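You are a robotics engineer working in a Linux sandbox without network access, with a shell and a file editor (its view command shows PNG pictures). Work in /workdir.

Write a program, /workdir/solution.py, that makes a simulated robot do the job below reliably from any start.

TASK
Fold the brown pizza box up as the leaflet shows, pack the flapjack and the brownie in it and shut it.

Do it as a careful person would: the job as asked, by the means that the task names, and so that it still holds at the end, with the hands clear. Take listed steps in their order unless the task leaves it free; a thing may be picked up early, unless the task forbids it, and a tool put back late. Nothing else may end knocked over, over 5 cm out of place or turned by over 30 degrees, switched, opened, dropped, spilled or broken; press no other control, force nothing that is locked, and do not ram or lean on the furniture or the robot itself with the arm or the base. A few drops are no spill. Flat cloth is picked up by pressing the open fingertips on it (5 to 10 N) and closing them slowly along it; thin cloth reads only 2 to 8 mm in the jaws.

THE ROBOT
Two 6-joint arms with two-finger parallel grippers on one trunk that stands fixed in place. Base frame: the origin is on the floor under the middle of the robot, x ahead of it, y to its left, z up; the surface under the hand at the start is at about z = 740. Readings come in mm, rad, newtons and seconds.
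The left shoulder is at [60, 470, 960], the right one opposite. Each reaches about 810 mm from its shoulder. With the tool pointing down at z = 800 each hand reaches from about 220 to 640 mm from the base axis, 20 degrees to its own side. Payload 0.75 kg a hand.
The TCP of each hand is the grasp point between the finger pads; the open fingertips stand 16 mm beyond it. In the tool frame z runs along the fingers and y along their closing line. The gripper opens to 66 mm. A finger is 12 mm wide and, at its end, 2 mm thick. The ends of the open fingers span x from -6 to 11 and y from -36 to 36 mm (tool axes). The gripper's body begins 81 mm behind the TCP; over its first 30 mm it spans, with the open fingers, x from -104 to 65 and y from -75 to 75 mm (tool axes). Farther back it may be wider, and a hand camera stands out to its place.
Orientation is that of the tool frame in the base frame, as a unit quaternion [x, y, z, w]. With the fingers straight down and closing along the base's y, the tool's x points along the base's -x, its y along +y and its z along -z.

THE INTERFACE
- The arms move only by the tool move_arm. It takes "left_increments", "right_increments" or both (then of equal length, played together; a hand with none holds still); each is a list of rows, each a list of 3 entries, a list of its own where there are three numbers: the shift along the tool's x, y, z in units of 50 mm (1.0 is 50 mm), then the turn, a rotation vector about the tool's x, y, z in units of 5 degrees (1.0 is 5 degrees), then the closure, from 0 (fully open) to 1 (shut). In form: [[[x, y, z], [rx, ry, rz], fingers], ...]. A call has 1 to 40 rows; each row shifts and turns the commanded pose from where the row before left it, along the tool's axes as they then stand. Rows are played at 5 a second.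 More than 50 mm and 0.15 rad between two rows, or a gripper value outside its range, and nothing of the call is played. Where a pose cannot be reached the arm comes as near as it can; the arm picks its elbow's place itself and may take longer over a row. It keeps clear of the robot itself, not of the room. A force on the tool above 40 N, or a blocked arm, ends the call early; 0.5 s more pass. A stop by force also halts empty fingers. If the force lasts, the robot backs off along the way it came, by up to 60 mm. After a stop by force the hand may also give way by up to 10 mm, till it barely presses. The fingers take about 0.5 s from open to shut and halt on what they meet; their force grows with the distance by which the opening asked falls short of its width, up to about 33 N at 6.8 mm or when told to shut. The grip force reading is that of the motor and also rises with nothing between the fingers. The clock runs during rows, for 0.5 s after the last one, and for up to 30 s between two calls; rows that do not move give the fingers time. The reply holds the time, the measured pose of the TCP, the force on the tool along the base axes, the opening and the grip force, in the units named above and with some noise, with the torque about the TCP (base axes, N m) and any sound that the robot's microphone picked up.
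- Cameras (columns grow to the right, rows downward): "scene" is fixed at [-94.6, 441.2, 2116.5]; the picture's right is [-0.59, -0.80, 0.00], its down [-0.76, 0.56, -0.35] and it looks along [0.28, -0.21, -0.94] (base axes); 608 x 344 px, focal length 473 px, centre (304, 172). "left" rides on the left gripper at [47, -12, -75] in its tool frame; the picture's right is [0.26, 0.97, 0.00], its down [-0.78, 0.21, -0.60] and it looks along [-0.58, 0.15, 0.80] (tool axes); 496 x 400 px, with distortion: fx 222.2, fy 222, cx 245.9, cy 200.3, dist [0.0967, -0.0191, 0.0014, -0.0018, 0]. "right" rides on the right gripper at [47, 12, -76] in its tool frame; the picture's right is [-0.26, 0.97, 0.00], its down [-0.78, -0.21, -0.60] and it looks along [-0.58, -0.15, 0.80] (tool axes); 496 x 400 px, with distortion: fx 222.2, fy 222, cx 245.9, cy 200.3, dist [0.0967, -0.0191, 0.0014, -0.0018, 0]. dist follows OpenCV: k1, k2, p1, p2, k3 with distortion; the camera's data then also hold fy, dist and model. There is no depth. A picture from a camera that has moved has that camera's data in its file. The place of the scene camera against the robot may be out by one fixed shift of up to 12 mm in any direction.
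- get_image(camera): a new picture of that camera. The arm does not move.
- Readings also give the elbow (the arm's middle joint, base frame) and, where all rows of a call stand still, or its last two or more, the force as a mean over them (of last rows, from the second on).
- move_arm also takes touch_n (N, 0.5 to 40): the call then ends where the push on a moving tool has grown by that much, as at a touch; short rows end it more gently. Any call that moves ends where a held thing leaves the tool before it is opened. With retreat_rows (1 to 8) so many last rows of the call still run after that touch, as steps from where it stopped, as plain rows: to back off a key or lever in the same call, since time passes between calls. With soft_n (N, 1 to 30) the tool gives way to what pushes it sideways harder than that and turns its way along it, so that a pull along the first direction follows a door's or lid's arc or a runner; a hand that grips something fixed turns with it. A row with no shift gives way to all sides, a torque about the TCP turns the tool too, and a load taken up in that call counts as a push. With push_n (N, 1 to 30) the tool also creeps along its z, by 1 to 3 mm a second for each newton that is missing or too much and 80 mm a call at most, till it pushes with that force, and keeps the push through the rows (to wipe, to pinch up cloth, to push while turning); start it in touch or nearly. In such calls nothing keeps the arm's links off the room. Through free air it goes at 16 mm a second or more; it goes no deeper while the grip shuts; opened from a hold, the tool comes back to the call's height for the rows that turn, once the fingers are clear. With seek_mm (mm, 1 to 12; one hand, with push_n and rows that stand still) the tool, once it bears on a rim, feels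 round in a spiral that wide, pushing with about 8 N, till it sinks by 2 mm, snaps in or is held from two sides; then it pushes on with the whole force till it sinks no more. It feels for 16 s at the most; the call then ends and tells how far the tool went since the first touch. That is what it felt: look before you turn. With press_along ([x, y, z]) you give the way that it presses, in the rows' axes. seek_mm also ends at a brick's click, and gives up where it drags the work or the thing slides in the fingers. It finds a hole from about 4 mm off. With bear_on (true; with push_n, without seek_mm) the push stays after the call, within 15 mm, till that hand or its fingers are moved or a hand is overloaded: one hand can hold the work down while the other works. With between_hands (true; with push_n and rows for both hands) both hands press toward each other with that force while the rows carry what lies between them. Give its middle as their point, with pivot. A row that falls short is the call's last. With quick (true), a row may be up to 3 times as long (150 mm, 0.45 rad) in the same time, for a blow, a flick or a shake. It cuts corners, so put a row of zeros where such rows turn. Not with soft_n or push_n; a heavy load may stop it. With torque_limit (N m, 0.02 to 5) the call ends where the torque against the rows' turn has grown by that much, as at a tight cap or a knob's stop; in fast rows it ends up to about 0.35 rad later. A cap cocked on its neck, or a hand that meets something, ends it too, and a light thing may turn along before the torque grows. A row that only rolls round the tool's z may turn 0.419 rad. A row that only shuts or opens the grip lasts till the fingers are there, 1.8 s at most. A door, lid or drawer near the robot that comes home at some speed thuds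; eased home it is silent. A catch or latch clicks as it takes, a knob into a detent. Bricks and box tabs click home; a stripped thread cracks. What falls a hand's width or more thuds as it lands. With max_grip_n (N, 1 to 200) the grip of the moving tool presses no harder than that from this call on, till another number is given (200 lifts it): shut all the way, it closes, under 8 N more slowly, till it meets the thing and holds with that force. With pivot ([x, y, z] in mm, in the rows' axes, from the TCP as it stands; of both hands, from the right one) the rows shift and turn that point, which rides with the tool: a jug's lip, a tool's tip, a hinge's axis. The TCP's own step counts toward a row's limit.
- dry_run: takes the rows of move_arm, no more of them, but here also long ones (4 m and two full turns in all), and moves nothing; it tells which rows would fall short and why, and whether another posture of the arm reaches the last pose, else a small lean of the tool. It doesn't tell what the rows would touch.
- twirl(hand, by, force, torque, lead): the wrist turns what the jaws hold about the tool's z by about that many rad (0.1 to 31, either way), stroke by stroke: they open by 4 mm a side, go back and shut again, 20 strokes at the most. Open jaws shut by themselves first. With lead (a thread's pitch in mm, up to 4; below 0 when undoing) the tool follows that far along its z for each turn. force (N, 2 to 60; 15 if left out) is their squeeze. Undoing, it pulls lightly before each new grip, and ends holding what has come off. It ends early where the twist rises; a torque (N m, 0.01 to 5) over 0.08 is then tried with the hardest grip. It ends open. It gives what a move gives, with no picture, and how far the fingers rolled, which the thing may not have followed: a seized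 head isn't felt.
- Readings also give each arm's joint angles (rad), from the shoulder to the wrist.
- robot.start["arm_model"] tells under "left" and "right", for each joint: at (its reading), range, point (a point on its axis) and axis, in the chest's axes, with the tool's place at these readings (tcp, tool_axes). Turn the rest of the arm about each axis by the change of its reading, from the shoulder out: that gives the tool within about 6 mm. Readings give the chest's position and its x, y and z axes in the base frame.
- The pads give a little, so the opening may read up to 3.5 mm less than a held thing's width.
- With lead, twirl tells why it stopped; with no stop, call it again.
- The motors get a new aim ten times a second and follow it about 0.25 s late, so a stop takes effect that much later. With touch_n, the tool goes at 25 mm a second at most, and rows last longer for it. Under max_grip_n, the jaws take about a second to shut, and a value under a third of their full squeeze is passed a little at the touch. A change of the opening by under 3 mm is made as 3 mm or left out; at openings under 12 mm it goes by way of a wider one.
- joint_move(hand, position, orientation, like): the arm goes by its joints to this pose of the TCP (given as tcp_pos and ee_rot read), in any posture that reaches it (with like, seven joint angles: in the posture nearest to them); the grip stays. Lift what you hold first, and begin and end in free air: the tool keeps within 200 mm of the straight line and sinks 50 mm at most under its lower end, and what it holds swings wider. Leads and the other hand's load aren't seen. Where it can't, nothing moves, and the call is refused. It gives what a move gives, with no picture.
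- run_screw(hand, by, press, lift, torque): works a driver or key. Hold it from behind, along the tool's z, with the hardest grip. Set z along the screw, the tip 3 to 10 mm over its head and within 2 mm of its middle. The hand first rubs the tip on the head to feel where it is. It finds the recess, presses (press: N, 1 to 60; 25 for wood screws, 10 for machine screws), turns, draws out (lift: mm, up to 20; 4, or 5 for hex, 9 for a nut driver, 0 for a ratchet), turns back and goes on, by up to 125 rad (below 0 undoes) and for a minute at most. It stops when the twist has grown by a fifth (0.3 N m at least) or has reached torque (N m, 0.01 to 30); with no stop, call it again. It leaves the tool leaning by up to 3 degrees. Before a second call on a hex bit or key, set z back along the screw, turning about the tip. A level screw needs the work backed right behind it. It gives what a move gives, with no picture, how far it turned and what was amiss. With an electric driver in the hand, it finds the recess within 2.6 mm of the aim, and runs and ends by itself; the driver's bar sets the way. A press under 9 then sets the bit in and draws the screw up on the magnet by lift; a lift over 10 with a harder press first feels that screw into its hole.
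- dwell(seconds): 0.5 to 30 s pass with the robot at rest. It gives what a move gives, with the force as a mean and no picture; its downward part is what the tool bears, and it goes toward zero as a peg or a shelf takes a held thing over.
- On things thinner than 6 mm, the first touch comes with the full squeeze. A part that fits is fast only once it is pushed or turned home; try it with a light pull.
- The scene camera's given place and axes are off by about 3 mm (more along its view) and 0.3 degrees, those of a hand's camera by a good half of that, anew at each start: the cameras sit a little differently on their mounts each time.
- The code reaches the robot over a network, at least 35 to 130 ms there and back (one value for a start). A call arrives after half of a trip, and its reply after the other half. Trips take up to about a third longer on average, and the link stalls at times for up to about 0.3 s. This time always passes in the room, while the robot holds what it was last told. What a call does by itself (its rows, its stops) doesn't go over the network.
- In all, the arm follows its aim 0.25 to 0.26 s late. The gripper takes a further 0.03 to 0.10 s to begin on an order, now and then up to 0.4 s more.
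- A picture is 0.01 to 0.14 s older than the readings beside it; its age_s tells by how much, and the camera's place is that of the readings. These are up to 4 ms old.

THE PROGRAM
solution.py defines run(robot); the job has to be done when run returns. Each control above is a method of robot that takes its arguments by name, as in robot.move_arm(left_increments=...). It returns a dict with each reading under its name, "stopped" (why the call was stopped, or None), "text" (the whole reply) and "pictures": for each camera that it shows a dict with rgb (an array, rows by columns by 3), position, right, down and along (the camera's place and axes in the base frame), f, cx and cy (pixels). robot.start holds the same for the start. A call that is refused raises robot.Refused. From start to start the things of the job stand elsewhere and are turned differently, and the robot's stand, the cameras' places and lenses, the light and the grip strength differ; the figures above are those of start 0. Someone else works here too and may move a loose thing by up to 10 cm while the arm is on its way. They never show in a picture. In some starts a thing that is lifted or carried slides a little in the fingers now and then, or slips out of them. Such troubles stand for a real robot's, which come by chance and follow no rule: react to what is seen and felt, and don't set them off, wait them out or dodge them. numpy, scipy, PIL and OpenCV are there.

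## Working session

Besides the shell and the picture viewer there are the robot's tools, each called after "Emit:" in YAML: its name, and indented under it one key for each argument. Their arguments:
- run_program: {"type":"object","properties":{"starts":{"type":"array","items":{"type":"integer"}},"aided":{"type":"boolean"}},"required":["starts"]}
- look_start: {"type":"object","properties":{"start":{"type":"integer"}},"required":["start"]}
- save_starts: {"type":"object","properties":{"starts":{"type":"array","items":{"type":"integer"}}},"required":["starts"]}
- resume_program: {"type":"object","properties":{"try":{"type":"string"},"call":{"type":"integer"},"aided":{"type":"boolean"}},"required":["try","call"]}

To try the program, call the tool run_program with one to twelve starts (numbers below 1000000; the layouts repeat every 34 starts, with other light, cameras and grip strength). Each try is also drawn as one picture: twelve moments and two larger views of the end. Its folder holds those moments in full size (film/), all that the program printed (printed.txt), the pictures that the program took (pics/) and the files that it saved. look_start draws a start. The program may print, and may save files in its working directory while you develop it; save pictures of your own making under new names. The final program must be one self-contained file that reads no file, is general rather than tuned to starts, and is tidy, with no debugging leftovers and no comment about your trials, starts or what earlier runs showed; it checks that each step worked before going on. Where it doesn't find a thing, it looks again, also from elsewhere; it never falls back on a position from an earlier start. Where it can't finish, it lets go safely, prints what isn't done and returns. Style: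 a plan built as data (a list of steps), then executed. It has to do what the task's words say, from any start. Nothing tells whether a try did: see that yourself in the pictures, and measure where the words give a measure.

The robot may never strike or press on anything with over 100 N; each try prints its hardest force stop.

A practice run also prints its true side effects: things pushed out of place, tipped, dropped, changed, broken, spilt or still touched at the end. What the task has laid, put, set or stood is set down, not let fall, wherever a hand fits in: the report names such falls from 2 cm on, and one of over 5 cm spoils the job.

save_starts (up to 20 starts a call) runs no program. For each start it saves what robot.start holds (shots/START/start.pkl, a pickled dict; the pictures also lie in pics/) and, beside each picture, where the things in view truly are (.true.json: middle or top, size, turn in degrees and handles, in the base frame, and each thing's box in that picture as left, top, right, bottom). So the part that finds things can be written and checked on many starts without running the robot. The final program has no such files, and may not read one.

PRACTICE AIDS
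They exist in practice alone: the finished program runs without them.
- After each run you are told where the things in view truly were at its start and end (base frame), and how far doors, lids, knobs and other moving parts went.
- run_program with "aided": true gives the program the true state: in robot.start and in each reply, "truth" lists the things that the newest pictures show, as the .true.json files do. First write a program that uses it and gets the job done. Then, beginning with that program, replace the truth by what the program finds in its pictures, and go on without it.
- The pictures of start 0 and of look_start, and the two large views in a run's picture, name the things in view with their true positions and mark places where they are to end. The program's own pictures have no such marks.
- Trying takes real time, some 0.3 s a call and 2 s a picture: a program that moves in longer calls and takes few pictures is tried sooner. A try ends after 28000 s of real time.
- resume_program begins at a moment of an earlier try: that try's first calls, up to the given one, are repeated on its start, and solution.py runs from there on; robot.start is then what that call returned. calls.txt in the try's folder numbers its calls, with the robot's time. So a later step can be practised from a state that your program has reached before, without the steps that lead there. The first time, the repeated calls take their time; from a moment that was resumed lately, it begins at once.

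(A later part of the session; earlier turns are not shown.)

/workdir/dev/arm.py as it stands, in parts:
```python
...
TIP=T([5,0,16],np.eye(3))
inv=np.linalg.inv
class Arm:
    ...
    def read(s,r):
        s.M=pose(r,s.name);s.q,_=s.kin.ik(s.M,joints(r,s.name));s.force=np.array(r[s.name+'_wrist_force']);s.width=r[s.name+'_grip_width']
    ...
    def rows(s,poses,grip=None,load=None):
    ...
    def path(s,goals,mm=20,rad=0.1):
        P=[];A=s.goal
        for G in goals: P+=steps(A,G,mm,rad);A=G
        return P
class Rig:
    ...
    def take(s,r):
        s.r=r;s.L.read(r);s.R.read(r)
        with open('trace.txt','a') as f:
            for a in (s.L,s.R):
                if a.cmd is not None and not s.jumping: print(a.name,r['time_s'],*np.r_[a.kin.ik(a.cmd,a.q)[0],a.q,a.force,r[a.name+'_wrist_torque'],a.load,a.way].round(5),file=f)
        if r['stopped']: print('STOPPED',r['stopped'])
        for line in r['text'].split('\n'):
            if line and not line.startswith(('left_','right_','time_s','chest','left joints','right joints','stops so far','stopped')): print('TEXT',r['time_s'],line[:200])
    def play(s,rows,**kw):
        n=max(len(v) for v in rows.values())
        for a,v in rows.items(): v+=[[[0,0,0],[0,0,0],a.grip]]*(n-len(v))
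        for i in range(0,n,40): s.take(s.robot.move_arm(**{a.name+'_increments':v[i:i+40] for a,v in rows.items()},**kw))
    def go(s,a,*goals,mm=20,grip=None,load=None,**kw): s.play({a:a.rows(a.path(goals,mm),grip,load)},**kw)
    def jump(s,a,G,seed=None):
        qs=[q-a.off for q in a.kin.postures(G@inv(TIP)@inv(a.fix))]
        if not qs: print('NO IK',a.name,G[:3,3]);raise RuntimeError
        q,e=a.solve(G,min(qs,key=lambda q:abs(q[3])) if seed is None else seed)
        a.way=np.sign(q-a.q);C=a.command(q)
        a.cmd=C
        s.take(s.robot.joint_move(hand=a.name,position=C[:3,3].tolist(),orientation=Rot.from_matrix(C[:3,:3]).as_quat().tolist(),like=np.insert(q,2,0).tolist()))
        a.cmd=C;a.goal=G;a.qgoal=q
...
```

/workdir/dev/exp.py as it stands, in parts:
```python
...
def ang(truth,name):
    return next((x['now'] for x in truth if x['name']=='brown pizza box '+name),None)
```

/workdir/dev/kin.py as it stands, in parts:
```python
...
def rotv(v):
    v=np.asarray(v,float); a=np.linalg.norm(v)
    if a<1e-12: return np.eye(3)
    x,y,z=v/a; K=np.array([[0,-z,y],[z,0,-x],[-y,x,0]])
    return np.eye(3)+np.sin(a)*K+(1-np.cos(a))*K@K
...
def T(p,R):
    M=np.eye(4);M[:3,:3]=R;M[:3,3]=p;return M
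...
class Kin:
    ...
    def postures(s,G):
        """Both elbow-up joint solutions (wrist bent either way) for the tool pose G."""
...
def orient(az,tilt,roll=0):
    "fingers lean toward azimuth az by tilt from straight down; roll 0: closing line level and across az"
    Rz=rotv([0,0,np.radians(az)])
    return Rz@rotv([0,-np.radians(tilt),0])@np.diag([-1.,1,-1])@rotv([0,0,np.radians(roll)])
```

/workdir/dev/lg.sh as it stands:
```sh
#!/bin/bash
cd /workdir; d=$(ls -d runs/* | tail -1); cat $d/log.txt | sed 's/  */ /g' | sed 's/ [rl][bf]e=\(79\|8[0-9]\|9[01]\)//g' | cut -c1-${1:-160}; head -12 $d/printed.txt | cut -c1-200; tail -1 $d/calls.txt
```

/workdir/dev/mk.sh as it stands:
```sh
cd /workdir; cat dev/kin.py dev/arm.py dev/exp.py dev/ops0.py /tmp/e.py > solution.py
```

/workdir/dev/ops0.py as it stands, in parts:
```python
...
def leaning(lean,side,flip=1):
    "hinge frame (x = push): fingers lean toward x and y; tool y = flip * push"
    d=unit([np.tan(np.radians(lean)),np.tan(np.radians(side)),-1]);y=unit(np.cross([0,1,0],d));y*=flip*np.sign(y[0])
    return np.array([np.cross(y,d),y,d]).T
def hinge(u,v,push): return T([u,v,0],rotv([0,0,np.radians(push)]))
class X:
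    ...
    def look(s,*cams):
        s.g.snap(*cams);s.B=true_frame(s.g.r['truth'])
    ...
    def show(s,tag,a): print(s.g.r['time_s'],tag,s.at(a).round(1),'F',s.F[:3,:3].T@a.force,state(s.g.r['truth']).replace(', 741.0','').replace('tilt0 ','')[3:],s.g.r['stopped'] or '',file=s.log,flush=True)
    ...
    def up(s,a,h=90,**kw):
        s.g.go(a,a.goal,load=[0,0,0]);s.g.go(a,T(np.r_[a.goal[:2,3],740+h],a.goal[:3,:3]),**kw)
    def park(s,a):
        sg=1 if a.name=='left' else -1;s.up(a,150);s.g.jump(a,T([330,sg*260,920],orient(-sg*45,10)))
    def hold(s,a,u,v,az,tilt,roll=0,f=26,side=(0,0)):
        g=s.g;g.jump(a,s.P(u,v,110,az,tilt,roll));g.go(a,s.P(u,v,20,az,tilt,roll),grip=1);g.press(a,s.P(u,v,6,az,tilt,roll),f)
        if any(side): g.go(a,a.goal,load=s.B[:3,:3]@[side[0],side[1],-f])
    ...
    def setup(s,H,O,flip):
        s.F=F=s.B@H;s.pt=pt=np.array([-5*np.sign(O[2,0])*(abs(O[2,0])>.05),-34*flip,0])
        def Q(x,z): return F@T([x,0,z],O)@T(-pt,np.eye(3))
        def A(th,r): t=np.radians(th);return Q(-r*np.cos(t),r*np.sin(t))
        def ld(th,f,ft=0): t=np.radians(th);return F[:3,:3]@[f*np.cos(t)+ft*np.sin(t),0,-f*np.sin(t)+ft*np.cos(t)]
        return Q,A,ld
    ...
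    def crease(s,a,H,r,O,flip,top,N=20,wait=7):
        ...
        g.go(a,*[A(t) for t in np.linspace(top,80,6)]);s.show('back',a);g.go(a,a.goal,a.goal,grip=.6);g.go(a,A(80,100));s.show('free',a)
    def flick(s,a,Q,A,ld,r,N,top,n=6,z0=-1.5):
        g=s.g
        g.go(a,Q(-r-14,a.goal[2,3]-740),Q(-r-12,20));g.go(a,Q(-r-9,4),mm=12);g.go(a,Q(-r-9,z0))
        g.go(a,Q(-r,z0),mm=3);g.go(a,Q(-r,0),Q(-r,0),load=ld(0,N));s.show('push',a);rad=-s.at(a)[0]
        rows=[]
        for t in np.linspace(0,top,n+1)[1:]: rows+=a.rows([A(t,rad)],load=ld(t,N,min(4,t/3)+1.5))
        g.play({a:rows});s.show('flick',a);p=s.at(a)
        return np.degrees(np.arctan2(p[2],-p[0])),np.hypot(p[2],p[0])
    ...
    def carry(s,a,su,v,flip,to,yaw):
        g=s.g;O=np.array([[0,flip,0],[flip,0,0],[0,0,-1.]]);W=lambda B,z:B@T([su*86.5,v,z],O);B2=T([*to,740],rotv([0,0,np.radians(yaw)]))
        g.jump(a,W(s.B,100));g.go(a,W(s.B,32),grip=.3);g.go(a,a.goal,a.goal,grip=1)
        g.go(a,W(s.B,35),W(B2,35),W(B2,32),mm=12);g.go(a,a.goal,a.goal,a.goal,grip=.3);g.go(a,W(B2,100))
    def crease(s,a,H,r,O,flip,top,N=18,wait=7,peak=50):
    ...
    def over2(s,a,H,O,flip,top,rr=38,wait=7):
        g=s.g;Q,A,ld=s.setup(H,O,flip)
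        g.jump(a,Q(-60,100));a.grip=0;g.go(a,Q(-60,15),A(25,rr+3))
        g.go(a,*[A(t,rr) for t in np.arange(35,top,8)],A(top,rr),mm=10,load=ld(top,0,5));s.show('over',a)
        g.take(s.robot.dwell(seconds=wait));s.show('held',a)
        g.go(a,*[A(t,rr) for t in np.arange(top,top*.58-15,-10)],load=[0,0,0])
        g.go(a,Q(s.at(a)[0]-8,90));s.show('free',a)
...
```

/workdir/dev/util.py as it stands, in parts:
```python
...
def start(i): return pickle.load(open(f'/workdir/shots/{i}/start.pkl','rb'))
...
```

Emit:
resume_program:
  try: "038_start12"
  call: 549
  aided: true

```text
start 12: the program ran to its end; ended at 905 s after 15 calls; force stops 0; side effects: none; picture: runs/039_start12/film.png
truly, at the start (base frame, mm): brown pizza box middle [330.0, 9.0, 741.0], turned 0.0 degrees; flapjack middle [257.0, -355.0, 748.0], turned -143.0 degrees; brown pizza box inside top [330.0, 11.0, 743.0], turned 0.0 degrees; brownie middle [443.0, -264.0, 748.0], turned -76.0 degrees; brown pizza box back wall middle [329.0, 129.0, 741.0], turned to -0.0 degrees (shut 90.0, open 0.0); brown pizza box right side middle [445.0, 10.0, 741.0], turned to -0.0 degrees (shut 90.0, open 0.0); brown pizza box right back ear middle [444.0, 127.0, 741.0], turned to 0.0 degrees (shut 90.0, open 0.0); brown pizza box left side middle [214.0, 9.0, 741.0], turned to 0.0 degrees (shut 90.0, open 0.0); brown pizza box left back ear middle [214.0, 126.0, 741.0], turned to 0.0 degrees (shut 90.0, open 0.0); brown pizza box front wall middle [330.0, -111.0, 741.0], turned to -0.0 degrees (shut 90.0, open 0.0); brown pizza box lid middle [329.0, 244.0, 741.0], turned to 0.0 degrees (shut 90.0, open 0.0); brown pizza box right front ear middle [445.0, -108.0, 741.0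], turned to -0.0 degrees (shut 90.0, open 0.0); brown pizza box wall top middle [330.0, -143.0, 741.0], turned to -0.0 degrees (shut 90.0, open 0.0); brown pizza box right lid wing middle [433.0, 248.0, 741.0], turned to 0.0 degrees (shut 90.0, open 0.0); brown pizza box left front ear middle [215.0, -109.0, 741.0], turned to -0.0 degrees (shut 90.0, open 0.0); brown pizza box left lid wing middle [224.0, 248.0, 741.0], turned to 0.0 degrees (shut 90.0, open 0.0)
truly, at the end (base frame, mm): brown pizza box middle [388.0, 23.0, 742.0], turned -4.0 degrees; flapjack middle [257.0, -355.0, 748.0], turned -143.0 degrees; brownie middle [443.0, -264.0, 748.0], turned -76.0 degrees; brown pizza box lid flap middle [383.0, -42.0, 851.0], turned to 102.1 degrees (shut 90.0, open 0.0); brown pizza box lid middle [390.0, 41.0, 836.0], turned to 68.9 degrees (shut 90.0, open 0.0); brown pizza box wall top middle [381.0, -66.0, 799.0], turned to 82.1 degrees (shut 90.0, open 0.0); brown pizza box right lid wing middle [470.0, 22.0, 818.0], turned to 89.6 degrees (shut 90.0, open 0.0); brown pizza box left lid wing middle [306.0, 35.0, 818.0], turned to 87.9 degrees (shut 90.0, open 0.0); brown pizza box front wall middle [381.0, -69.0, 770.0], turned to 89.6 degrees (shut 90.0, open 0.0); brown pizza box inner wall middle [381.0, -62.0, 771.0], turned to 97.1 degrees (shut 90.0, open 0.0); brown pizza box right side middle [475.0, 16.0, 770.0], turned to 89.5 degrees (shut 90.0, open 0.0); brown pizza box left side middle [302.0, 29.0, 770.0], turned to 89.6 degrees (shut 90.0, open 0.0); leaflet middle [662.0, 91.0, 873.0], turned -91.0 degrees
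truly, parts that move: brown pizza box back wall turns from 90 (shut) to 0 (open) degrees: -0 at the start, -0 to 90.4 on the way, 90.3 at the end; brown pizza box right side turns from 90 (shut) to 0 (open) degrees: -0 at the start, -0 to 89.5 on the way, 89.5 at the end; brown pizza box right back ear turns from 90 (shut) to 0 (open) degrees: 0 at the start, 0 to 90 on the way, 89.8 at the end; brown pizza box left side turns from 90 (shut) to 0 (open) degrees: 0 at the start, 0 to 90.6 on the way, 89.6 at the end; brown pizza box left back ear turns from 90 (shut) to 0 (open) degrees: 0 at the start, 0 to 90 on the way, 89.8 at the end; brown pizza box front wall turns from 90 (shut) to 0 (open) degrees: -0 at the start, -0 to 89.6 on the way, 89.6 at the end; brown pizza box lid turns from 90 (shut) to 0 (open) degrees: 0 at the start, 0 to 92.5 on the way, 68.9 at the end; brown pizza box right front ear turns from 90 (shut) to 0 (open) degrees: -0 at the start, -0 to -0 on the way, -0 at the end
```

```bash
cd /workdir; dev/lg.sh
```

```text
880.3 held [ -1.7 -27.3 57.2] F [ 1.21 1.1 15. ] 90 LS=90 FW=90 IW=97 WT=82 LID=92 rw=90 lw=88 
881.1 up [ -4.2 -24.2 57.6] F [ 1.14 -2.82 3.6 ] 90 LS=90 FW=90 IW=97 WT=82 LID=92 rw=90 lw=88 
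881.9 up [ -7.4 -21.7 58. ] F [ 0.56 -0.66 1.1 ] 90 LS=90 FW=90 IW=97 WT=82 LID=92 rw=90 lw=88 
882.6 up [-10.8 -18.1 63.8] F [ 0.37 0.43 -0.9 ] 90 LS=90 FW=90 IW=97 WT=82 LID=91 rw=90 lw=88 
883.6 up [ -8.7 -20.1 87.8] F [ 0.3 1.23 -0.7 ] 90 LS=90 FW=90 IW=97 WT=82 LID=82 rw=90 lw=88 
884.6 up [ -6.1 -22.5 126.1] F [-0.1 -0.01 -1.5 ] 90 LS=90 FW=90 IW=97 WT=82 LID=69 rw=90 lw=88 
905.1 free [ -5. -24.9 133. ] F [ 0.51 -0.06 0. ] [388.0, 23.0, 742.0] yaw-4.0 RS=90 LS=90 FW=90 IW=97 WT=82 LID=69 FL=102 rw=90 lw=88 
564 905.3 s get_image
```

```bash
cd /workdir; ls runs/034*; tail -12 runs/034*/solution.py | cut -c1-220; cut -c1-150 runs/034*/log.txt | sed 's/  */ /g' | sed 's/RS=.*WT=[0-9]*//'
```

```text
calls.txt
film
film.png
log.txt
pics
printed.txt
solution.py
trace.txt
        g.go(a,*[A(t,rr) for t in np.arange(top,top*.58-15,-10)],load=[0,0,0])
        g.go(a,Q(s.at(a)[0]-8,r+30));s.show('free',a)
def run(robot):
    x=X(robot);g=x.g;L,R=g.L,g.R;x.look('scene','left','right')
    x.carry(R,-1,-20,1,(400,-85),0);x.look('scene','right')
    x.hold(R,20,225,85,40,side=(-9,0));x.look('scene','right')
    x.crease(L,hinge(-82,245,0),50,leaning(8,-33,-1),-1,140);x.park(L);x.look('scene','right')
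    x.drag(R,[365,-85]);x.up(R);x.look('scene','right')
    x.hold(R,-20,225,85,40,side=(9,0));x.look('scene','right')
    x.crease(L,hinge(82,245,180),50,leaning(8,35,1),1,140);x.park(L);x.look('scene','right')
    x.up(R);x.hold(R,0,190,85,40,side=(0,9));x.look('scene','right')
    x.crease(L,hinge(0,322,-90),50,leaning(10,20,-1),-1,165);x.park(L);x.park(R);x.look('scene','right','left');x.show('end',R)
445.3 push [-21.2 6.7 13.8] F [-0.38 1.31 -0.9 ] [395.0, -77.0, 742.0] yaw-1.0  rbe=80 lbe=80 
447.5 flick [12.2 11.7 24.7] F [ 1.8 0.17 -0.9 ] [395.0, -77.0, 742.0] yaw-1.0  rbe=80 lbe=80 
448.9 off [30.3 -1. 74.7] F [-0.59 0.71 -1.6 ] [395.0, -77.0, 742.0] yaw-1.0  rbe=80 lbe=80 
453.3 45 [-24.2 -0.5 37.3] F [-0.2 0.3 -1.2] [395.0, -77.0, 742.0] yaw-1.0  rbe=80 lbe=80 
456.3 over [32.1 2.3 31. ] F [-1.79 0.63 1.8 ] [395.0, -77.0, 742.0] yaw-1.0  rbe=80 lbe=80 
463.9 held [33.6 1.7 31.2] F [-1. 0.22 1.7 ] [395.0, -77.0, 742.0] yaw-1.0  rbe=80 lbe=80 
467.3 free [-23.9 -1. 88.5] F [ 1.88 -1.43 -0.5 ] [395.0, -77.0, 742.0] yaw-1.0  rbe=80 lbe=80 
491.2 push [-50.5 -0.4 5.4] F [-18.6 -0.31 -0.3 ] [395.0, -77.0, 742.0] yaw-1.0 RS=90 LS=90 IW=99 rbe=80 lbe=80 lfe=90 
493.4 flick [-33.7 -0.9 42.5] F [-16.03 1.44 9.6 ] [395.0, -77.0, 742.0] yaw-1.0 RS=90 LS=90 IW=99 rbe=80 lbe=80 lfe=90 rw=49 
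494.4 off [-48.6 1.3 63.8] F [ 0.81 -0.79 -0.1 ] [395.0, -77.0, 742.0] yaw-1.0 RS=90 LS=90 IW=99 rbe=80 lbe=80 lfe=90 rw=20 
498.0 45 [-31.3 0.4 32.4] F [-6.95 2.89 -2.4 ] [395.0, -77.0, 742.0] yaw-1.0 RS=90 LS=90 IW=99 rbe=80 lbe=80 lfe=90 rw=51 
501.0 over [26.4 0.3 27. ] F [-5.34 2.11 3. ] [395.0, -77.0, 742.0] yaw-1.0 RS=90 LS=90 IW=99 rbe=80 lbe=80 lfe=90 rw=147 
508.5 held [29.3 -0.2 24.7] F [-1.82 0.97 2.9 ] [395.0, -77.0, 742.0] yaw-1.0 RS=90 LS=90 IW=99 rbe=80 lbe=80 lfe=90 rw=153 
511.9 free [-22.7 0.1 80.4] F [ 0.2 -0.2 -1.3] [395.0, -77.0, 742.0] yaw-1.0 RS=90 LS=90 IW=99 rbe=80 lbe=80 lfe=90 rw=90 
532.5 push [-58.3 4.9 6.1] F [-26.34 -5.87 11.4 ] [395.0, -79.0, 742.0] yaw-1.0  rbe=80 lbe=80 rw=90 
534.7 flick [-27.6 1.6 49.7] F [-8.2 0.32 9.3 ] [395.0, -79.0, 742.0] yaw-1.0  rbe=80 lbe=80 FL=66 rw=90 
535.4 off [-30.4 -3.4 62.7] F [-1.1 0.09 -1.8 ] [395.0, -79.0, 742.0] yaw-1.0  rbe=80 lbe=80 FL=30 rw=90 
539.2 45 [-26.5 0.7 26.5] F [-2.1 -0.42 -2. ] [395.0, -79.0, 742.0] yaw-1.0  rbe=80 lbe=80 FL=59 rw=90 
542.8 over [29.1 0.5 9.9] F [-8.03 -6.58 14.2 ] [395.0, -79.0, 742.0] yaw-1.0  rbe=80 lbe=80 FL=172 rw=90 
550.3 held [29.1 0.8 9.8] F [-8.83 -6.69 14.9 ] [395.0, -79.0, 742.0] yaw-1.0  rbe=80 lbe=80 FL=172 rw=90 
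553.9 free [-8.3 -2.7 79.7] F [-0.49 -0.51 -1.7 ] [395.0, -79.0, 742.0] yaw-1.0  rbe=80 lbe=80 FL=103 rw=90 
562.7 end [484.8 -91.7 177.8] F [-1.22 2.29 -0.5 ] [395.0, -79.0] yaw-1.0  rbe=80 lbe=80 FL=103 rw=90 
```

```bash
cd /workdir; grep -n " 51[2-8]\." runs/034*/calls.txt | tr '\n' ' '; cat >> dev/ops0.py <<'E'
    def shut3(s,a,b):
        g=s.g;s.F=s.B;s.pt=np.zeros(3);B=s.B
        Rx=lambda d:T([0,0,0],rotv([np.radians(d),0,0]));Tv=lambda v,z=0,u=0:T([u,v,z],np.eye(3))
        def lid(bw,l): return B@Tv(91.5,1.5)@Rx(bw)@Tv(57.1)@Rx(l)
        def P(bw,l,r,off,tilt): return T((lid(bw,l)@Tv(r,-1.5-off))[:3,3],B[:3,:3]@orient(-90,tilt,0))
        W=lambda z:s.P(-86.5,-30,38,90,45,180)@T([0,0,-z],np.eye(3))
        g.jump(b,W(70));g.go(b,W(0),grip=.3);g.go(b,b.goal,b.goal,grip=1,load=[0,0,-2]);s.show('pinch',b)
        O=np.array([[0,-1,0],[-1,0,0],[0,0,-1.]])
        K=lambda bw,l,z=0:lid(bw,l)@Tv(115,25+z,-82)@Rx(-20)@T([0,0,0],O)
        g.jump(a,K(0,0,70));g.go(a,K(0,0),grip=.3);g.go(a,a.goal,a.goal,grip=1)
        g.go(a,*[K(t,min(t/4,12)) for t in range(5,56,5)],mm=15);s.show('raised',a);g.take(s.robot.dwell(seconds=6))
        g.go(a,*[K(t,0) for t in range(50,19,-5)]);g.go(a,a.goal,a.goal,grip=.3);g.go(a,K(20,0,80));s.look('scene','left');s.show('free',a)
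        g.jump(a,s.P(0,400,120,-90,55));g.go(a,s.P(0,400,15,-90,55),s.P(0,295,17,-90,55),grip=1,mm=12);s.show('under',a)
        for bw,l,r,tilt in((40,8,145,60),(80,14,135,55),(90,20,130,50),(90,42,130,35)):
            g.go(a,P(bw,l,r,0,tilt),mm=12);s.show(f'push {bw} {l}',a)
        g.take(s.robot.dwell(seconds=5))
        g.go(b,b.goal,b.goal,grip=.6,load=[0,0,0]);g.go(b,W(110));s.look('scene','right');s.show('alone',a)
        for l,r,tilt in((55,130,30),(68,130,25)):
            g.go(a,P(90,l,r,0,tilt),mm=6);s.show(f'push {l}',a)
        g.take(s.robot.dwell(seconds=8));g.go(a,P(90,55,130,0,30),P(90,30,130,0,35),P(90,20,130,30,35));s.look('scene','left','right');s.show('off',a)
    def tuck(s,a,b,flip,e=30,sf=31,top=112):
        g=s.g;s.F=B=s.B;s.pt=np.zeros(3)
        g.go(b,s.P(0,150,140,-90,30),s.P(0,125,45,-90,30),s.P(0,96,45,-90,30),grip=1);s.show('block',b)
        def V(beta,t,w,f=0):
            be=np.radians(beta);U=np.array([0,91.5-(173.4-e)*np.cos(be)+1.5*np.sin(be),58.6+(173.4-e)*np.sin(be)+1.5*np.cos(be)])
            s.pt=np.array([0,flip*w/2,0]);O=orient(90,t,90);O=O if O[1,1]*flip>0 else orient(90,t,-90)
            return B@T(U,O)@T(-s.pt,np.eye(3))
        def to(beta,t,w,f=(0,0),mm=8):
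            G=V(beta,t,w);ra=a.rows(a.path([G],mm),1-w/66,B[:3,:3]@[0,f[0],-f[1]]);rb=b.rows([b.goal]*len(ra),None,B[:3,:3]@[0,-f[0],0])
            g.play({a:ra,b:rb});s.show(f'V {beta} {t} {w}',a)
        g.jump(a,T([0,0,30],np.eye(3))@V(50,30,66));a.grip=0
        to(50,30,66);to(35,30,66,(0,2));to(26,32,60,(2,2));s.look('right');to(24,36,48,(5,2));to(22,39,39,(7,3));s.look('right');to(16,42,41,(7,3));to(13,42,43,(7,3));s.look('right')
        to(12,25,50,(0,3));to(11,12,66,(0,3));s.look('right');to(5,10,66,(0,4));to(0,10,66,(0,8));g.take(s.robot.dwell(seconds=8));s.show('held',a)
        to(3,10,66);to(25,10,66);g.go(b,s.P(0,125,45,-90,30));s.park(b);s.park(a);g.take(s.robot.dwell(seconds=10));s.look('scene','left','right');s.show('shut',a)
E
cat > /tmp/e.py <<'E'
def run(robot):
    x=X(robot);g=x.g;L,R=g.L,g.R;x.look('scene','left','right')
    x.up(R,120);x.hold(R,0,190,85,40,side=(0,9));x.look('scene','right')
    x.crease(L,hinge(0,322,-90),50,leaning(10,20,-1),-1,110);x.park(L);x.up(R,120);x.look('scene','right')
    x.hold(R,20,170,90,35,side=(-9,0));x.look('scene','right')
    x.crease(L,hinge(-82,275,0),50,leaning(8,-5,-1),-1,146);x.park(L);x.look('scene','right')
    x.up(R,120);x.carry(R,-1,-20,1,(390,30),0);x.park(R);x.look('scene','right','left')
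    x.shut3(L,R);x.tuck(R,L,1)
E
dev/mk.sh; cat > /tmp/chk.py <<'E'
import pickle
exec(open('dev/kin.py').read());exec(open('dev/arm.py').read());exec(open('dev/exp.py').read());exec(open('dev/ops0.py').read())
class Rb: start=pickle.load(open('shots/12/start.pkl','rb'))
x=X(Rb);g=x.g;L,R=g.L,g.R
def q(a,G): return [np.degrees(q).round() for q in a.kin.postures(G@inv(TIP))]
x.B=T([390,30,740],np.eye(3))
for t,z in((30,200),(42,80),(10,60)):
  for r in (90,-90): print(t,r,orient(90,t,r)[1,1].round(1),q(R,x.P(0,-60,z,90,t,r)))
print(q(L,x.P(0,96,45,-90,30)))
E
python3 /tmp/chk.py
```

```text
364:364 512.6 s move_arm 365:365 514.0 s move_arm 366:366 516.1 s joint_move 367:367 516.2 s get_image 368:368 516.2 s get_image 369:369 517.2 s move_arm 370:370 518.8 s move_arm 30 90 0.9 [array([45., 25., 80., 26., 55., 34.]), array([  45.,   25.,   80., -154.,  -55., -146.])]
30 -90 -0.9 [array([  46.,   24.,   82.,   25.,   54., -146.]), array([  46.,   24.,   82., -155.,  -54.,   34.])]
42 90 0.7 [array([41., 34., 96., 61., 35., -6.]), array([  41.,   34.,   96., -119.,  -35.,  174.])]
42 -90 -0.7 [array([ 42.,  33.,  98.,  62.,  34., 173.]), array([  42.,   33.,   98., -118.,  -34.,   -7.])]
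10 90 1.0 [array([50., 44., 71.,  8., 58., 47.]), array([  50.,   44.,   71., -172.,  -58., -133.])]
10 -90 -1.0 [array([  51.,   42.,   73.,    7.,   57., -133.]), array([  51.,   42.,   73., -173.,  -57.,   47.])]
[array([ 36.,  30., 106.,  46.,  34., -91.]), array([  36.,   30.,  106., -134.,  -34.,   89.])]
```

```bash
cd /workdir; sed -i 's/to(24,36,48,(5,2));to(22,39,39,(7,3));s.look(.right.);to(16,42,41,(7,3));to(13,42,43,(7,3))/to(24,33,48,(5,2));to(22,35,37,(7,3));s.look("right");to(16,41,37,(7,3));to(12,44,37,(7,3))/' dev/ops0.py; dev/mk.sh; grep -c 'to(12,44,37' solution.py
```

```text
1
```

Emit:
resume_program:
  try: "034_start12"
  call: 366
  aided: true

```text
start 12: the program ran to its end; ended at 733 s after 137 calls; force stops 1, the hardest at 43 N; side effects: none; picture: runs/040_start12/film.png
truly, at the start (base frame, mm): brown pizza box middle [330.0, 9.0, 741.0], turned 0.0 degrees; flapjack middle [257.0, -355.0, 748.0], turned -143.0 degrees; brown pizza box inside top [330.0, 11.0, 743.0], turned 0.0 degrees; brownie middle [443.0, -264.0, 748.0], turned -76.0 degrees; brown pizza box back wall middle [329.0, 129.0, 741.0], turned to -0.0 degrees (shut 90.0, open 0.0); brown pizza box right side middle [445.0, 10.0, 741.0], turned to -0.0 degrees (shut 90.0, open 0.0); brown pizza box right back ear middle [444.0, 127.0, 741.0], turned to 0.0 degrees (shut 90.0, open 0.0); brown pizza box left side middle [214.0, 9.0, 741.0], turned to 0.0 degrees (shut 90.0, open 0.0); brown pizza box left back ear middle [214.0, 126.0, 741.0], turned to 0.0 degrees (shut 90.0, open 0.0); brown pizza box front wall middle [330.0, -111.0, 741.0], turned to -0.0 degrees (shut 90.0, open 0.0); brown pizza box lid middle [329.0, 244.0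, 741.0], turned to 0.0 degrees (shut 90.0, open 0.0); brown pizza box right front ear middle [445.0, -108.0, 741.0], turned to -0.0 degrees (shut 90.0, open 0.0); brown pizza box wall top middle [330.0, -143.0, 741.0], turned to -0.0 degrees (shut 90.0, open 0.0); brown pizza box right lid wing middle [433.0, 248.0, 741.0], turned to 0.0 degrees (shut 90.0, open 0.0); brown pizza box left front ear middle [215.0, -109.0, 741.0], turned to -0.0 degrees (shut 90.0, open 0.0); brown pizza box left lid wing middle [224.0, 248.0, 741.0], turned to 0.0 degrees (shut 90.0, open 0.0)
truly, at the end (base frame, mm): brown pizza box middle [398.0, 19.0, 741.0], turned -4.0 degrees; flapjack middle [257.0, -355.0, 748.0], turned -143.0 degrees; brown pizza box inside top [398.0, 20.0, 743.0], turned -4.0 degrees; brownie middle [443.0, -264.0, 748.0], turned -76.0 degrees; brown pizza box lid flap middle [415.0, 288.0, 884.0], turned to 59.8 degrees (shut 90.0, open 0.0); brown pizza box left lid wing middle [307.0, 240.0, 804.0], turned to 0.1 degrees (shut 90.0, open 0.0); brown pizza box lid middle [412.0, 230.0, 802.0], turned to 41.3 degrees (shut 90.0, open 0.0); brown pizza box right lid wing middle [493.0, 212.0, 821.0], turned to 90.0 degrees (shut 90.0, open 0.0); brown pizza box left back ear middle [346.0, 115.0, 770.0], turned to 80.7 degrees (shut 90.0, open 0.0); brown pizza box back wall middle [406.0, 139.0, 742.0], turned to 1.6 degrees (shut 90.0, open 0.0); brown pizza box wall top middle [392.0, -70.0, 799.0], turned to 80.9 degrees (shut 90.0, open 0.0); brown pizza box right back ear middle [461.0, 107.0, 770.0], turned to 80.8 degrees (shut 90.0, open 0.0); brown pizza box front wall middle [392.0, -73.0, 770.0], turned to 89.6 degrees (shut 90.0, open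 0.0); brown pizza box inner wall middle [392.0, -66.0, 771.0], turned to 98.3 degrees (shut 90.0, open 0.0); brown pizza box left side middle [311.0, 24.0, 770.0], turned to 89.1 degrees (shut 90.0, open 0.0); brown pizza box right side middle [484.0, 13.0, 770.0], turned to 89.9 degrees (shut 90.0, open 0.0)
truly, parts that move: brown pizza box back wall turns from 90 (shut) to 0 (open) degrees: -0 at the start, -0.6 to 15.5 on the way, 1.6 at the end; brown pizza box right side turns from 90 (shut) to 0 (open) degrees: -0 at the start, -0 to 89.9 on the way, 89.9 at the end; brown pizza box right back ear turns from 90 (shut) to 0 (open) degrees: 0 at the start, 0 to 114.1 on the way, 80.8 at the end; brown pizza box left side turns from 90 (shut) to 0 (open) degrees: 0 at the start, 0 to 90.6 on the way, 89.1 at the end; brown pizza box left back ear turns from 90 (shut) to 0 (open) degrees: 0 at the start, 0 to 80.7 on the way, 80.7 at the end; brown pizza box front wall turns from 90 (shut) to 0 (open) degrees: -0 at the start, -0 to 89.6 on the way, 89.6 at the end; brown pizza box lid turns from 90 (shut) to 0 (open) degrees: 0 at the start, 0 to 100.6 on the way, 41.3 at the end; brown pizza box right front ear turns from 90 (shut) to 0 (open) degrees: -0 at the start, -0 to 89.6 on the way, 89.6 at the end
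```

```bash
cd /workdir; dev/lg.sh | sed 's/RS=[0-9]* //; s/LS=[0-9]* //; s/FW=[0-9]* //; s/IW=[0-9]* //; s/WT=[0-9]* //'
```

```text
532.0 push [-56.1 3.3 4.4] F [-23.08 -4.08 7.3 ] [401.0, -105.0, 742.0] yaw-2.0 rw=90 
534.2 flick [-28.1 0.9 47. ] F [-8.52 0.51 7.7 ] [401.0, -105.0, 742.0] yaw-2.0 FL=61 rw=90 
535.0 off [-35.1 -2.4 62.3] F [-0.48 -0.62 -0.8 ] [401.0, -105.0, 742.0] yaw-2.0 FL=28 rw=90 
538.6 45 [-28.2 0.5 26.8] F [-2.97 -1. -2. ] [401.0, -105.0, 742.0] yaw-2.0 FL=57 rw=90 
540.9 over [ 0.7 1.7 33.7] F [-13.86 -4.47 3.5 ] [401.0, -105.0, 742.0] yaw-2.0 FL=102 rw=90 
548.4 held [ 1. 2.4 33.2] F [-15.47 -4.12 1.5 ] [401.0, -105.0, 742.0] yaw-2.0 FL=103 rw=90 
551.5 free [-29.5 -1.9 80.7] F [ 0.12 -0.5 -1.7 ] [401.0, -105.0, 742.0] yaw-2.0 FL=60 rw=90 
572.4 push [-44.1 -2.2 6.9] F [-6.93 0.77 -0.3 ] [396.0, -103.0, 742.0] yaw-4.0 FL=59 rw=90 
574.6 flick [-8.1 9.3 32.7] F [-0.3 0.09 -0.6 ] [396.0, -103.0, 742.0] yaw-4.0 FL=59 rw=90 
575.6 off [-14.4 0.2 70.8] F [ 0.29 0.21 -0.6 ] [396.0, -103.0, 742.0] yaw-4.0 FL=59 rw=90 
579.3 45 [-23.9 -1.4 29.2] F [-0.59 -0.42 -1.1 ] [396.0, -103.0, 742.0] yaw-4.0 FL=59 rw=90 
582.5 over [33.5 2.3 19.4] F [-2.04 1.03 0.6 ] [396.0, -103.0, 742.0] yaw-4.0 FL=59 rw=90 
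590.1 held [35. 1.6 19.6] F [-2.03 0.93 1.2 ] [396.0, -103.0, 742.0] yaw-4.0 FL=59 rw=90 
593.4 free [-13. 0.1 79.1] F [ 0.29 0.41 -1. ] [396.0, -103.0, 742.0] yaw-4.0 FL=59 rw=90 
622.7 pinch [-85.3 -27.9 40.3] F [-1.8 -3.6 5. ] [390.0, 28.0] yaw0.0 FL=59 rw=90 
632.1 raised [-83.7 145.7 163.2] F [-1.5 2.7 0.5] [390.0, 29.0, 742.0] yaw0.0 FL=59 rw=90 
643.8 free [-81.2 216.7 158.7] F [ 0.3 0.4 -1.1] [391.0, 30.0, 742.0] yaw-1.0 FL=59 rw=90 
652.4 under [ 24.3 329.6 18.1] F [ 3.3 17.4 1.1] [395.0, 23.0] yaw-3.0 LID=7 FL=60 rw=90 
655.4 push 40 8 [ 3.9 233.8 144.3] F [ 0.4 0.9 -2. ] [396.0, 22.0, 742.0] yaw-3.0 BW=10 LID=51 FL=60 rw=90 
658.5 push 80 14 [ 6.4 100.1 189.9] F [-3. 5.6 0.8] [397.0, 21.0, 742.0] yaw-4.0 BW=16 LID=90 rbe=106 FL=60 rw=90 
659.9 push 90 20 [ 0.7 48.8 182.7] F [-1.3 1.9 1.2] [398.0, 21.0] yaw-4.0 BW=7 LID=101 rbe=114 FL=70 rw=105 
661.5 push 90 42 [ -0.5 6.7 156.2] F [-1.6 2.5 0.7] [398.0, 22.0] yaw-4.0 BW=8 LID=86 FL=69 rw=90 
669.8 alone [ 0.8 5.4 156.5] F [-1.9 2.3 1. ] [397.0, 21.0] yaw-4.0 BW=8 LID=86 FL=69 rw=90 
671.5 push 55 [ 0.2 -14.9 136.5] F [-1.8 3. 1.7] [397.0, 21.0] yaw-4.0 BW=8 LID=93 FL=76 rw=90 
673.0 push 68 [ 1.5 -27.6 109.9] F [-1.4 1.8 1.4] [397.0, 21.0] yaw-4.0 BW=7 LID=94 FL=90 rw=90 
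683.8 off [ -0.1 77. 190.3] F [ 2.4 -2.6 -0.8] [397.0, 20.0] yaw-4.0 BW=2 LID=42 FL=60 rw=90 
686.9 block [ 2.9 97.6 46.5] F [-2.32 1.86 0.9 ] [397.0, 20.0] yaw-4.0 BW=2 LID=42 rw=90 
690.1 V 50 30 66 [ -0.9 1.3 168.5] F [ 0.11 -0.09 0.1 ] [397.0, 20.0] yaw-4.0 BW=2 LID=42 rw=90 
691.7 V 35 30 66 [ -0.8 -27.7 137.4] F [ 2.3 1.64 -0.7 ] [397.0, 20.0] yaw-4.0 BW=2 LID=42 rw=90 
692.9 V 26 32 60 [ -3.8 -35.8 119.2] F [0.37 0.52 1.3 ] [397.0, 20.0] yaw-4.0 BW=2 LID=42 rw=90 
694.2 V 24 33 48 [ -3.3 -36.5 115.7] F [-0.09 -0.11 0.9 ] [397.0, 20.0] yaw-4.0 BW=2 LID=42 rw=90 
695.0 V 22 35 37 [ -6.6 -36.1 111.6] F [-0.41 0.08 1.6 ] [397.0, 20.0] yaw-4.0 BW=2 LID=42 rw=90 
696.2 V 16 41 37 [ -9.4 -39.2 97.4] F [0.77 0.55 1.2 ] [397.0, 20.0] yaw-4.0 BW=2 LID=42 rw=90 
697.2 V 12 44 37 [ -9.6 -41.9 89.3] F [-0.04 0.7 0.6 ] [397.0, 20.0] yaw-4.0 BW=2 LID=42 rw=90 
698.7 V 12 25 50 [ -1.7 -51.3 84.3] F [-1.67 -2.21 0.5 ] [398.0, 19.0] yaw-4.0 BW=2 LID=41 rw=90 
699.9 V 11 12 66 [ -2. -49.9 82.6] F [-1.13 -2.87 0.8 ] [398.0, 19.0] yaw-4.0 BW=2 LID=41 rw=90 
700.9 V 5 10 66 [ -2.4 -53.3 66.7] F [-1.87 -2.22 -0.3 ] [398.0, 19.0] yaw-4.0 BW=2 LID=41 rw=90 
701.9 V 0 10 66 [ -7.6 -56.7 45.7] F [0.41 1.43 0.9 ] [398.0, 19.0] yaw-4.0 BW=2 LID=41 rw=90 
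710.5 held [ -8.4 -58.1 43.4] F [-0.86 -0.75 1.3 ] [398.0, 19.0] yaw-4.0 BW=2 LID=41 rw=90 
711.2 V 3 10 66 [ -0.1 -49.7 69.6] F [ 0.34 0.92 -0.6 ] [398.0, 19.0] yaw-4.0 BW=2 LID=41 rw=90 
713.2 V 25 10 66 [ 0.7 -38.6 120.9] F [-0.59 -0.24 -1.7 ] [398.0, 19.0] yaw-4.0 BW=2 LID=41 rw=90 
732.6 shut [ -74.7 -264.3 178.9] F [ 1.25 0.78 -0.4 ] [398.0, 19.0] yaw-4.0 BW=2 LID=41 FL=60 rw=90 
503 732.8 s get_image
```

```bash
cd /workdir; grep -n " 56[3-9]\." runs/040*/calls.txt | tr '\n' ' '; sed -i 's/def flick(s,a,Q,A,ld,r,N,top,n=6,z0=-1.5)/def flick(s,a,Q,A,ld,r,N,top,n=6,z0=-4)/; s/g.go(a,Q(-r,0),Q(-r,0),load=ld(0,N))/g.go(a,Q(-r,-2),Q(-r,-2),load=ld(0,N))/' dev/ops0.py
cat > /tmp/e.py <<'E'
def run(robot):
    x=X(robot);g=x.g;L,R=g.L,g.R;x.look('scene','left','right')
    x.up(R,120);x.hold(R,20,180,90,35,side=(-9,0));x.look('scene','right')
    x.crease(L,hinge(-82,255,0),50,leaning(8,-5,-1),-1,146);x.park(L);x.look('scene','right')
    if ang(g.r['truth'],'left lid wing')<80: return
    x.up(R,120);x.carry(R,-1,-20,1,(390,30),0);x.park(R);x.look('scene','right','left')
    x.shut3(L,R);x.tuck(R,L,1)
E
dev/mk.sh
```

```text
405:405 563.3 s move_arm 406:406 564.1 s move_arm 407:407 564.1 s get_image 408:408 564.2 s get_image 409:409 566.9 s joint_move 410:410 568.5 s move_arm 411:411 569.4 s move_arm 
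```

Emit:
resume_program:
  try: "040_start12"
  call: 397
  aided: true

```text
start 12: the program ran to its end; ended at 599 s after 32 calls; force stops 0; side effects: bake box lid is still touched; picture: runs/041_start12/film.png
truly, at the start (base frame, mm): brown pizza box middle [330.0, 9.0, 741.0], turned 0.0 degrees; flapjack middle [257.0, -355.0, 748.0], turned -143.0 degrees; brown pizza box inside top [330.0, 11.0, 743.0], turned 0.0 degrees; brownie middle [443.0, -264.0, 748.0], turned -76.0 degrees; brown pizza box back wall middle [329.0, 129.0, 741.0], turned to -0.0 degrees (shut 90.0, open 0.0); brown pizza box right side middle [445.0, 10.0, 741.0], turned to -0.0 degrees (shut 90.0, open 0.0); brown pizza box right back ear middle [444.0, 127.0, 741.0], turned to 0.0 degrees (shut 90.0, open 0.0); brown pizza box left side middle [214.0, 9.0, 741.0], turned to 0.0 degrees (shut 90.0, open 0.0); brown pizza box left back ear middle [214.0, 126.0, 741.0], turned to 0.0 degrees (shut 90.0, open 0.0); brown pizza box front wall middle [330.0, -111.0, 741.0], turned to -0.0 degrees (shut 90.0, open 0.0); brown pizza box lid middle [329.0, 244.0, 741.0], turned to 0.0 degrees (shut 90.0, open 0.0); brown pizza box right front ear middle [445.0, -108.0, 741.0], turned to -0.0 degrees (shut 90.0, open 0.0); brown pizza box wall top middle [330.0, -143.0, 741.0], turned to -0.0 degrees (shut 90.0, open 0.0); brown pizza box right lid wing middle [433.0, 248.0, 741.0], turned to 0.0 degrees (shut 90.0, open 0.0); brown pizza box left front ear middle [215.0, -109.0, 741.0], turned to -0.0 degrees (shut 90.0, open 0.0); brown pizza box left lid wing middle [224.0, 248.0, 741.0], turned to 0.0 degrees (shut 90.0, open 0.0)
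truly, at the end (base frame, mm): brown pizza box middle [399.0, -103.0, 742.0], turned -3.0 degrees; flapjack middle [257.0, -355.0, 748.0], turned -143.0 degrees; brownie middle [443.0, -264.0, 748.0], turned -76.0 degrees; brown pizza box back wall middle [405.0, 17.0, 741.0], turned to -0.1 degrees (shut 90.0, open 0.0); brown pizza box lid middle [411.0, 132.0, 741.0], turned to 0.1 degrees (shut 90.0, open 0.0); brown pizza box right lid wing middle [493.0, 131.0, 764.0], turned to 89.9 degrees (shut 90.0, open 0.0); brown pizza box right back ear middle [461.0, -13.0, 770.0], turned to 80.1 degrees (shut 90.0, open 0.0); brown pizza box left back ear middle [346.0, -7.0, 770.0], turned to 79.8 degrees (shut 90.0, open 0.0); brown pizza box left lid wing middle [307.0, 140.0, 742.0], turned to 0.1 degrees (shut 90.0, open 0.0); brown pizza box lid flap middle [416.0, 230.0, 762.0], turned to 59.4 degrees (shut 90.0, open 0.0); brown pizza box right side middle [485.0, -108.0, 770.0], turned to 89.9 degrees (shut 90.0, open 0.0); brown pizza box left side middle [313.0, -99.0, 770.0], turned to 89.9 degrees (shut 90.0, open 0.0); leaflet middle [662.0, 91.0, 873.0], turned -91.0 degrees; brown pizza box inner wall middle [395.0, -188.0, 772.0], turned to 98.7 degrees (shut 90.0, open 0.0); brown pizza box wall top middle [394.0, -192.0, 799.0], turned to 80.4 degrees (shut 90.0, open 0.0); brown pizza box front wall middle [394.0, -195.0, 770.0], turned to 89.6 degrees (shut 90.0, open 0.0)
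truly, parts that move: brown pizza box back wall turns from 90 (shut) to 0 (open) degrees: -0 at the start, -0.1 to -0 on the way, -0.1 at the end; brown pizza box right side turns from 90 (shut) to 0 (open) degrees: -0 at the start, -0 to 89.9 on the way, 89.9 at the end; brown pizza box right back ear turns from 90 (shut) to 0 (open) degrees: 0 at the start, 0 to 80.1 on the way, 80.1 at the end; brown pizza box left side turns from 90 (shut) to 0 (open) degrees: 0 at the start, 0 to 89.9 on the way, 89.9 at the end; brown pizza box left back ear turns from 90 (shut) to 0 (open) degrees: 0 at the start, 0 to 79.8 on the way, 79.8 at the end; brown pizza box front wall turns from 90 (shut) to 0 (open) degrees: -0 at the start, -0 to 89.6 on the way, 89.6 at the end; brown pizza box lid turns from 90 (shut) to 0 (open) degrees: 0 at the start, 0 to 0.1 on the way, 0.1 at the end; brown pizza box right front ear turns from 90 (shut) to 0 (open) degrees: -0 at the start, -0 to -0 on the way, -0 at the end
```

```bash
cd /workdir; dev/lg.sh | sed 's/RS=[0-9]* //; s/LS=[0-9]* //; s/FW=[0-9]* //; s/IW=[0-9]* //; s/WT=[0-9]* //; s/, 742.0//; s/\.0,/,/g'
```

```text
573.4 push [-48.7 -1.3 5.2] F [-18.27 4.69 0.8 ] [400, -104.0] yaw-2.0 FL=59 rw=90 
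575.5 flick [-10.5 11.5 35. ] F [-0.13 0.8 -0.7 ] [399, -103.0] yaw-3.0 FL=59 rw=90 
576.5 off [-16.6 2. 68.8] F [-0.14 1.2 -1.6 ] [399, -103.0] yaw-3.0 FL=59 rw=90 
580.3 45 [-22.7 -1.7 31.3] F [-0.13 1. -2.2 ] [399, -103.0] yaw-3.0 FL=59 rw=90 
583.5 over [33.9 3.2 18.1] F [-0.73 0.78 1.3 ] [399, -103.0] yaw-3.0 FL=59 rw=90 
591.0 held [35.6 3.1 18.1] F [-1.34 1.26 -0.1 ] [399, -103.0] yaw-3.0 FL=59 rw=90 
594.4 free [-17.2 0.4 80.7] F [ 0.1 0.1 -1.1] [399, -103.0] yaw-3.0 FL=59 rw=90 
429 599.3 s get_image
```

```bash
cd /workdir; sed -i 's/def flick(s,a,Q,A,ld,r,N,top,n=6,z0=-4)/def flick(s,a,Q,A,ld,r,N,top,n=6,z0=-1.5)/; s/g.go(a,Q(-r,-2),Q(-r,-2),load=ld(0,N))/g.go(a,Q(-r,0),Q(-r,0),load=ld(0,N))/' dev/ops0.py
cat > /tmp/e.py <<'E'
def run(robot):
    x=X(robot);g=x.g;L,R=g.L,g.R;x.look('scene','left','right')
    x.up(R,120);x.hold(R,20,205,80,38,side=(-9,0));x.look('scene','right')
    for side,v in((15,235),(10,250),(20,240)):
        Q,A,ld=x.setup(hinge(-82,v,0),leaning(8,side,-1),-1);g.jump(L,Q(-62,90));L.grip=0
        th,rad=x.flick(L,Q,A,ld,50,18,60,8);g.take(robot.dwell(seconds=3));g.go(L,A(th,75),load=[0,0,0]);x.show('off',L);x.up(L,100);x.look('scene','left')
        if ang(g.r['truth'],'left lid wing')>12: break
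    x.up(R,120);x.hold(R,20,170,90,35,side=(-3,0),f=20);x.look('scene','right')
    x.over2(L,hinge(-82,265,0),leaning(8,-5,-1),-1,143);x.park(L);x.look('scene','right')
    if ang(g.r['truth'],'left lid wing')<80: return
    x.up(R,120);x.carry(R,-1,-20,1,(390,30),0);x.park(R);x.look('scene','right','left')
    x.shut3(L,R);x.tuck(R,L,1)
E
sed -i 's/g.go(a,Q(-60,15),A(25,rr+3))/g.go(a,Q(-64,30),Q(-62,3),A(5,47),A(25,rr+3))/' dev/ops0.py; dev/mk.sh
```

```text
(no output)
```

Emit:
resume_program:
  try: "040_start12"
  call: 397
  aided: true

```text
start 12: the program ran to its end; ended at 749 s after 123 calls; force stops 0; side effects: none; picture: runs/042_start12/film.png
truly, at the start (base frame, mm): brown pizza box middle [330.0, 9.0, 741.0], turned 0.0 degrees; flapjack middle [257.0, -355.0, 748.0], turned -143.0 degrees; brown pizza box inside top [330.0, 11.0, 743.0], turned 0.0 degrees; brownie middle [443.0, -264.0, 748.0], turned -76.0 degrees; brown pizza box back wall middle [329.0, 129.0, 741.0], turned to -0.0 degrees (shut 90.0, open 0.0); brown pizza box right side middle [445.0, 10.0, 741.0], turned to -0.0 degrees (shut 90.0, open 0.0); brown pizza box right back ear middle [444.0, 127.0, 741.0], turned to 0.0 degrees (shut 90.0, open 0.0); brown pizza box left side middle [214.0, 9.0, 741.0], turned to 0.0 degrees (shut 90.0, open 0.0); brown pizza box left back ear middle [214.0, 126.0, 741.0], turned to 0.0 degrees (shut 90.0, open 0.0); brown pizza box front wall middle [330.0, -111.0, 741.0], turned to -0.0 degrees (shut 90.0, open 0.0); brown pizza box lid middle [329.0, 244.0, 741.0], turned to 0.0 degrees (shut 90.0, open 0.0); brown pizza box right front ear middle [445.0, -108.0, 741.0], turned to -0.0 degrees (shut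 90.0, open 0.0); brown pizza box wall top middle [330.0, -143.0, 741.0], turned to -0.0 degrees (shut 90.0, open 0.0); brown pizza box right lid wing middle [433.0, 248.0, 741.0], turned to 0.0 degrees (shut 90.0, open 0.0); brown pizza box left front ear middle [215.0, -109.0, 741.0], turned to -0.0 degrees (shut 90.0, open 0.0); brown pizza box left lid wing middle [224.0, 248.0, 741.0], turned to 0.0 degrees (shut 90.0, open 0.0)
truly, at the end (base frame, mm): brown pizza box middle [385.0, -80.0, 741.0], turned -6.0 degrees; flapjack middle [257.0, -355.0, 748.0], turned -143.0 degrees; brownie middle [443.0, -264.0, 748.0], turned -76.0 degrees; brown pizza box wall top middle [376.0, -168.0, 799.0], turned to 80.9 degrees (shut 90.0, open 0.0); brown pizza box lid flap middle [404.0, 98.0, 952.0], turned to 60.1 degrees (shut 90.0, open 0.0); brown pizza box front wall middle [376.0, -171.0, 770.0], turned to 89.6 degrees (shut 90.0, open 0.0); brown pizza box inner wall middle [376.0, -164.0, 771.0], turned to 98.3 degrees (shut 90.0, open 0.0); brown pizza box left lid wing middle [319.0, 76.0, 862.0], turned to 89.9 degrees (shut 90.0, open 0.0); brown pizza box lid middle [403.0, 87.0, 852.0], turned to 42.7 degrees (shut 90.0, open 0.0); brown pizza box left side middle [299.0, -71.0, 770.0], turned to 88.7 degrees (shut 90.0, open 0.0); brown pizza box right lid wing middle [483.0, 58.0, 862.0], turned to 89.8 degrees (shut 90.0, open 0.0); brown pizza box right side middle [472.0, -89.0, 770.0], turned to 88.6 degrees (shut 90.0, open 0.0); brown pizza box left back ear middle [337.0, 18.0, 771.0], turned to 82.7 degrees (shut 90.0, open 0.0); brown pizza box back wall middle [398.0, 36.0, 756.0], turned to 29.4 degrees (shut 90.0, open 0.0); brown pizza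 box right back ear middle [453.0, 6.0, 771.0], turned to 82.6 degrees (shut 90.0, open 0.0); leaflet middle [662.0, 91.0, 873.0], turned -91.0 degrees
truly, parts that move: brown pizza box back wall turns from 90 (shut) to 0 (open) degrees: -0 at the start, -0.3 to 90.4 on the way, 29.4 at the end; brown pizza box right side turns from 90 (shut) to 0 (open) degrees: -0 at the start, -0 to 89.9 on the way, 88.6 at the end; brown pizza box right back ear turns from 90 (shut) to 0 (open) degrees: 0 at the start, 0 to 90 on the way, 82.6 at the end; brown pizza box left side turns from 90 (shut) to 0 (open) degrees: 0 at the start, 0 to 90.4 on the way, 88.7 at the end; brown pizza box left back ear turns from 90 (shut) to 0 (open) degrees: 0 at the start, 0 to 90 on the way, 82.7 at the end; brown pizza box front wall turns from 90 (shut) to 0 (open) degrees: -0 at the start, -0 to 89.6 on the way, 89.6 at the end; brown pizza box lid turns from 90 (shut) to 0 (open) degrees: 0 at the start, -0.2 to 82.2 on the way, 42.7 at the end; brown pizza box right front ear turns from 90 (shut) to 0 (open) degrees: -0 at the start, -0 to -0 on the way, -0 at the end
```

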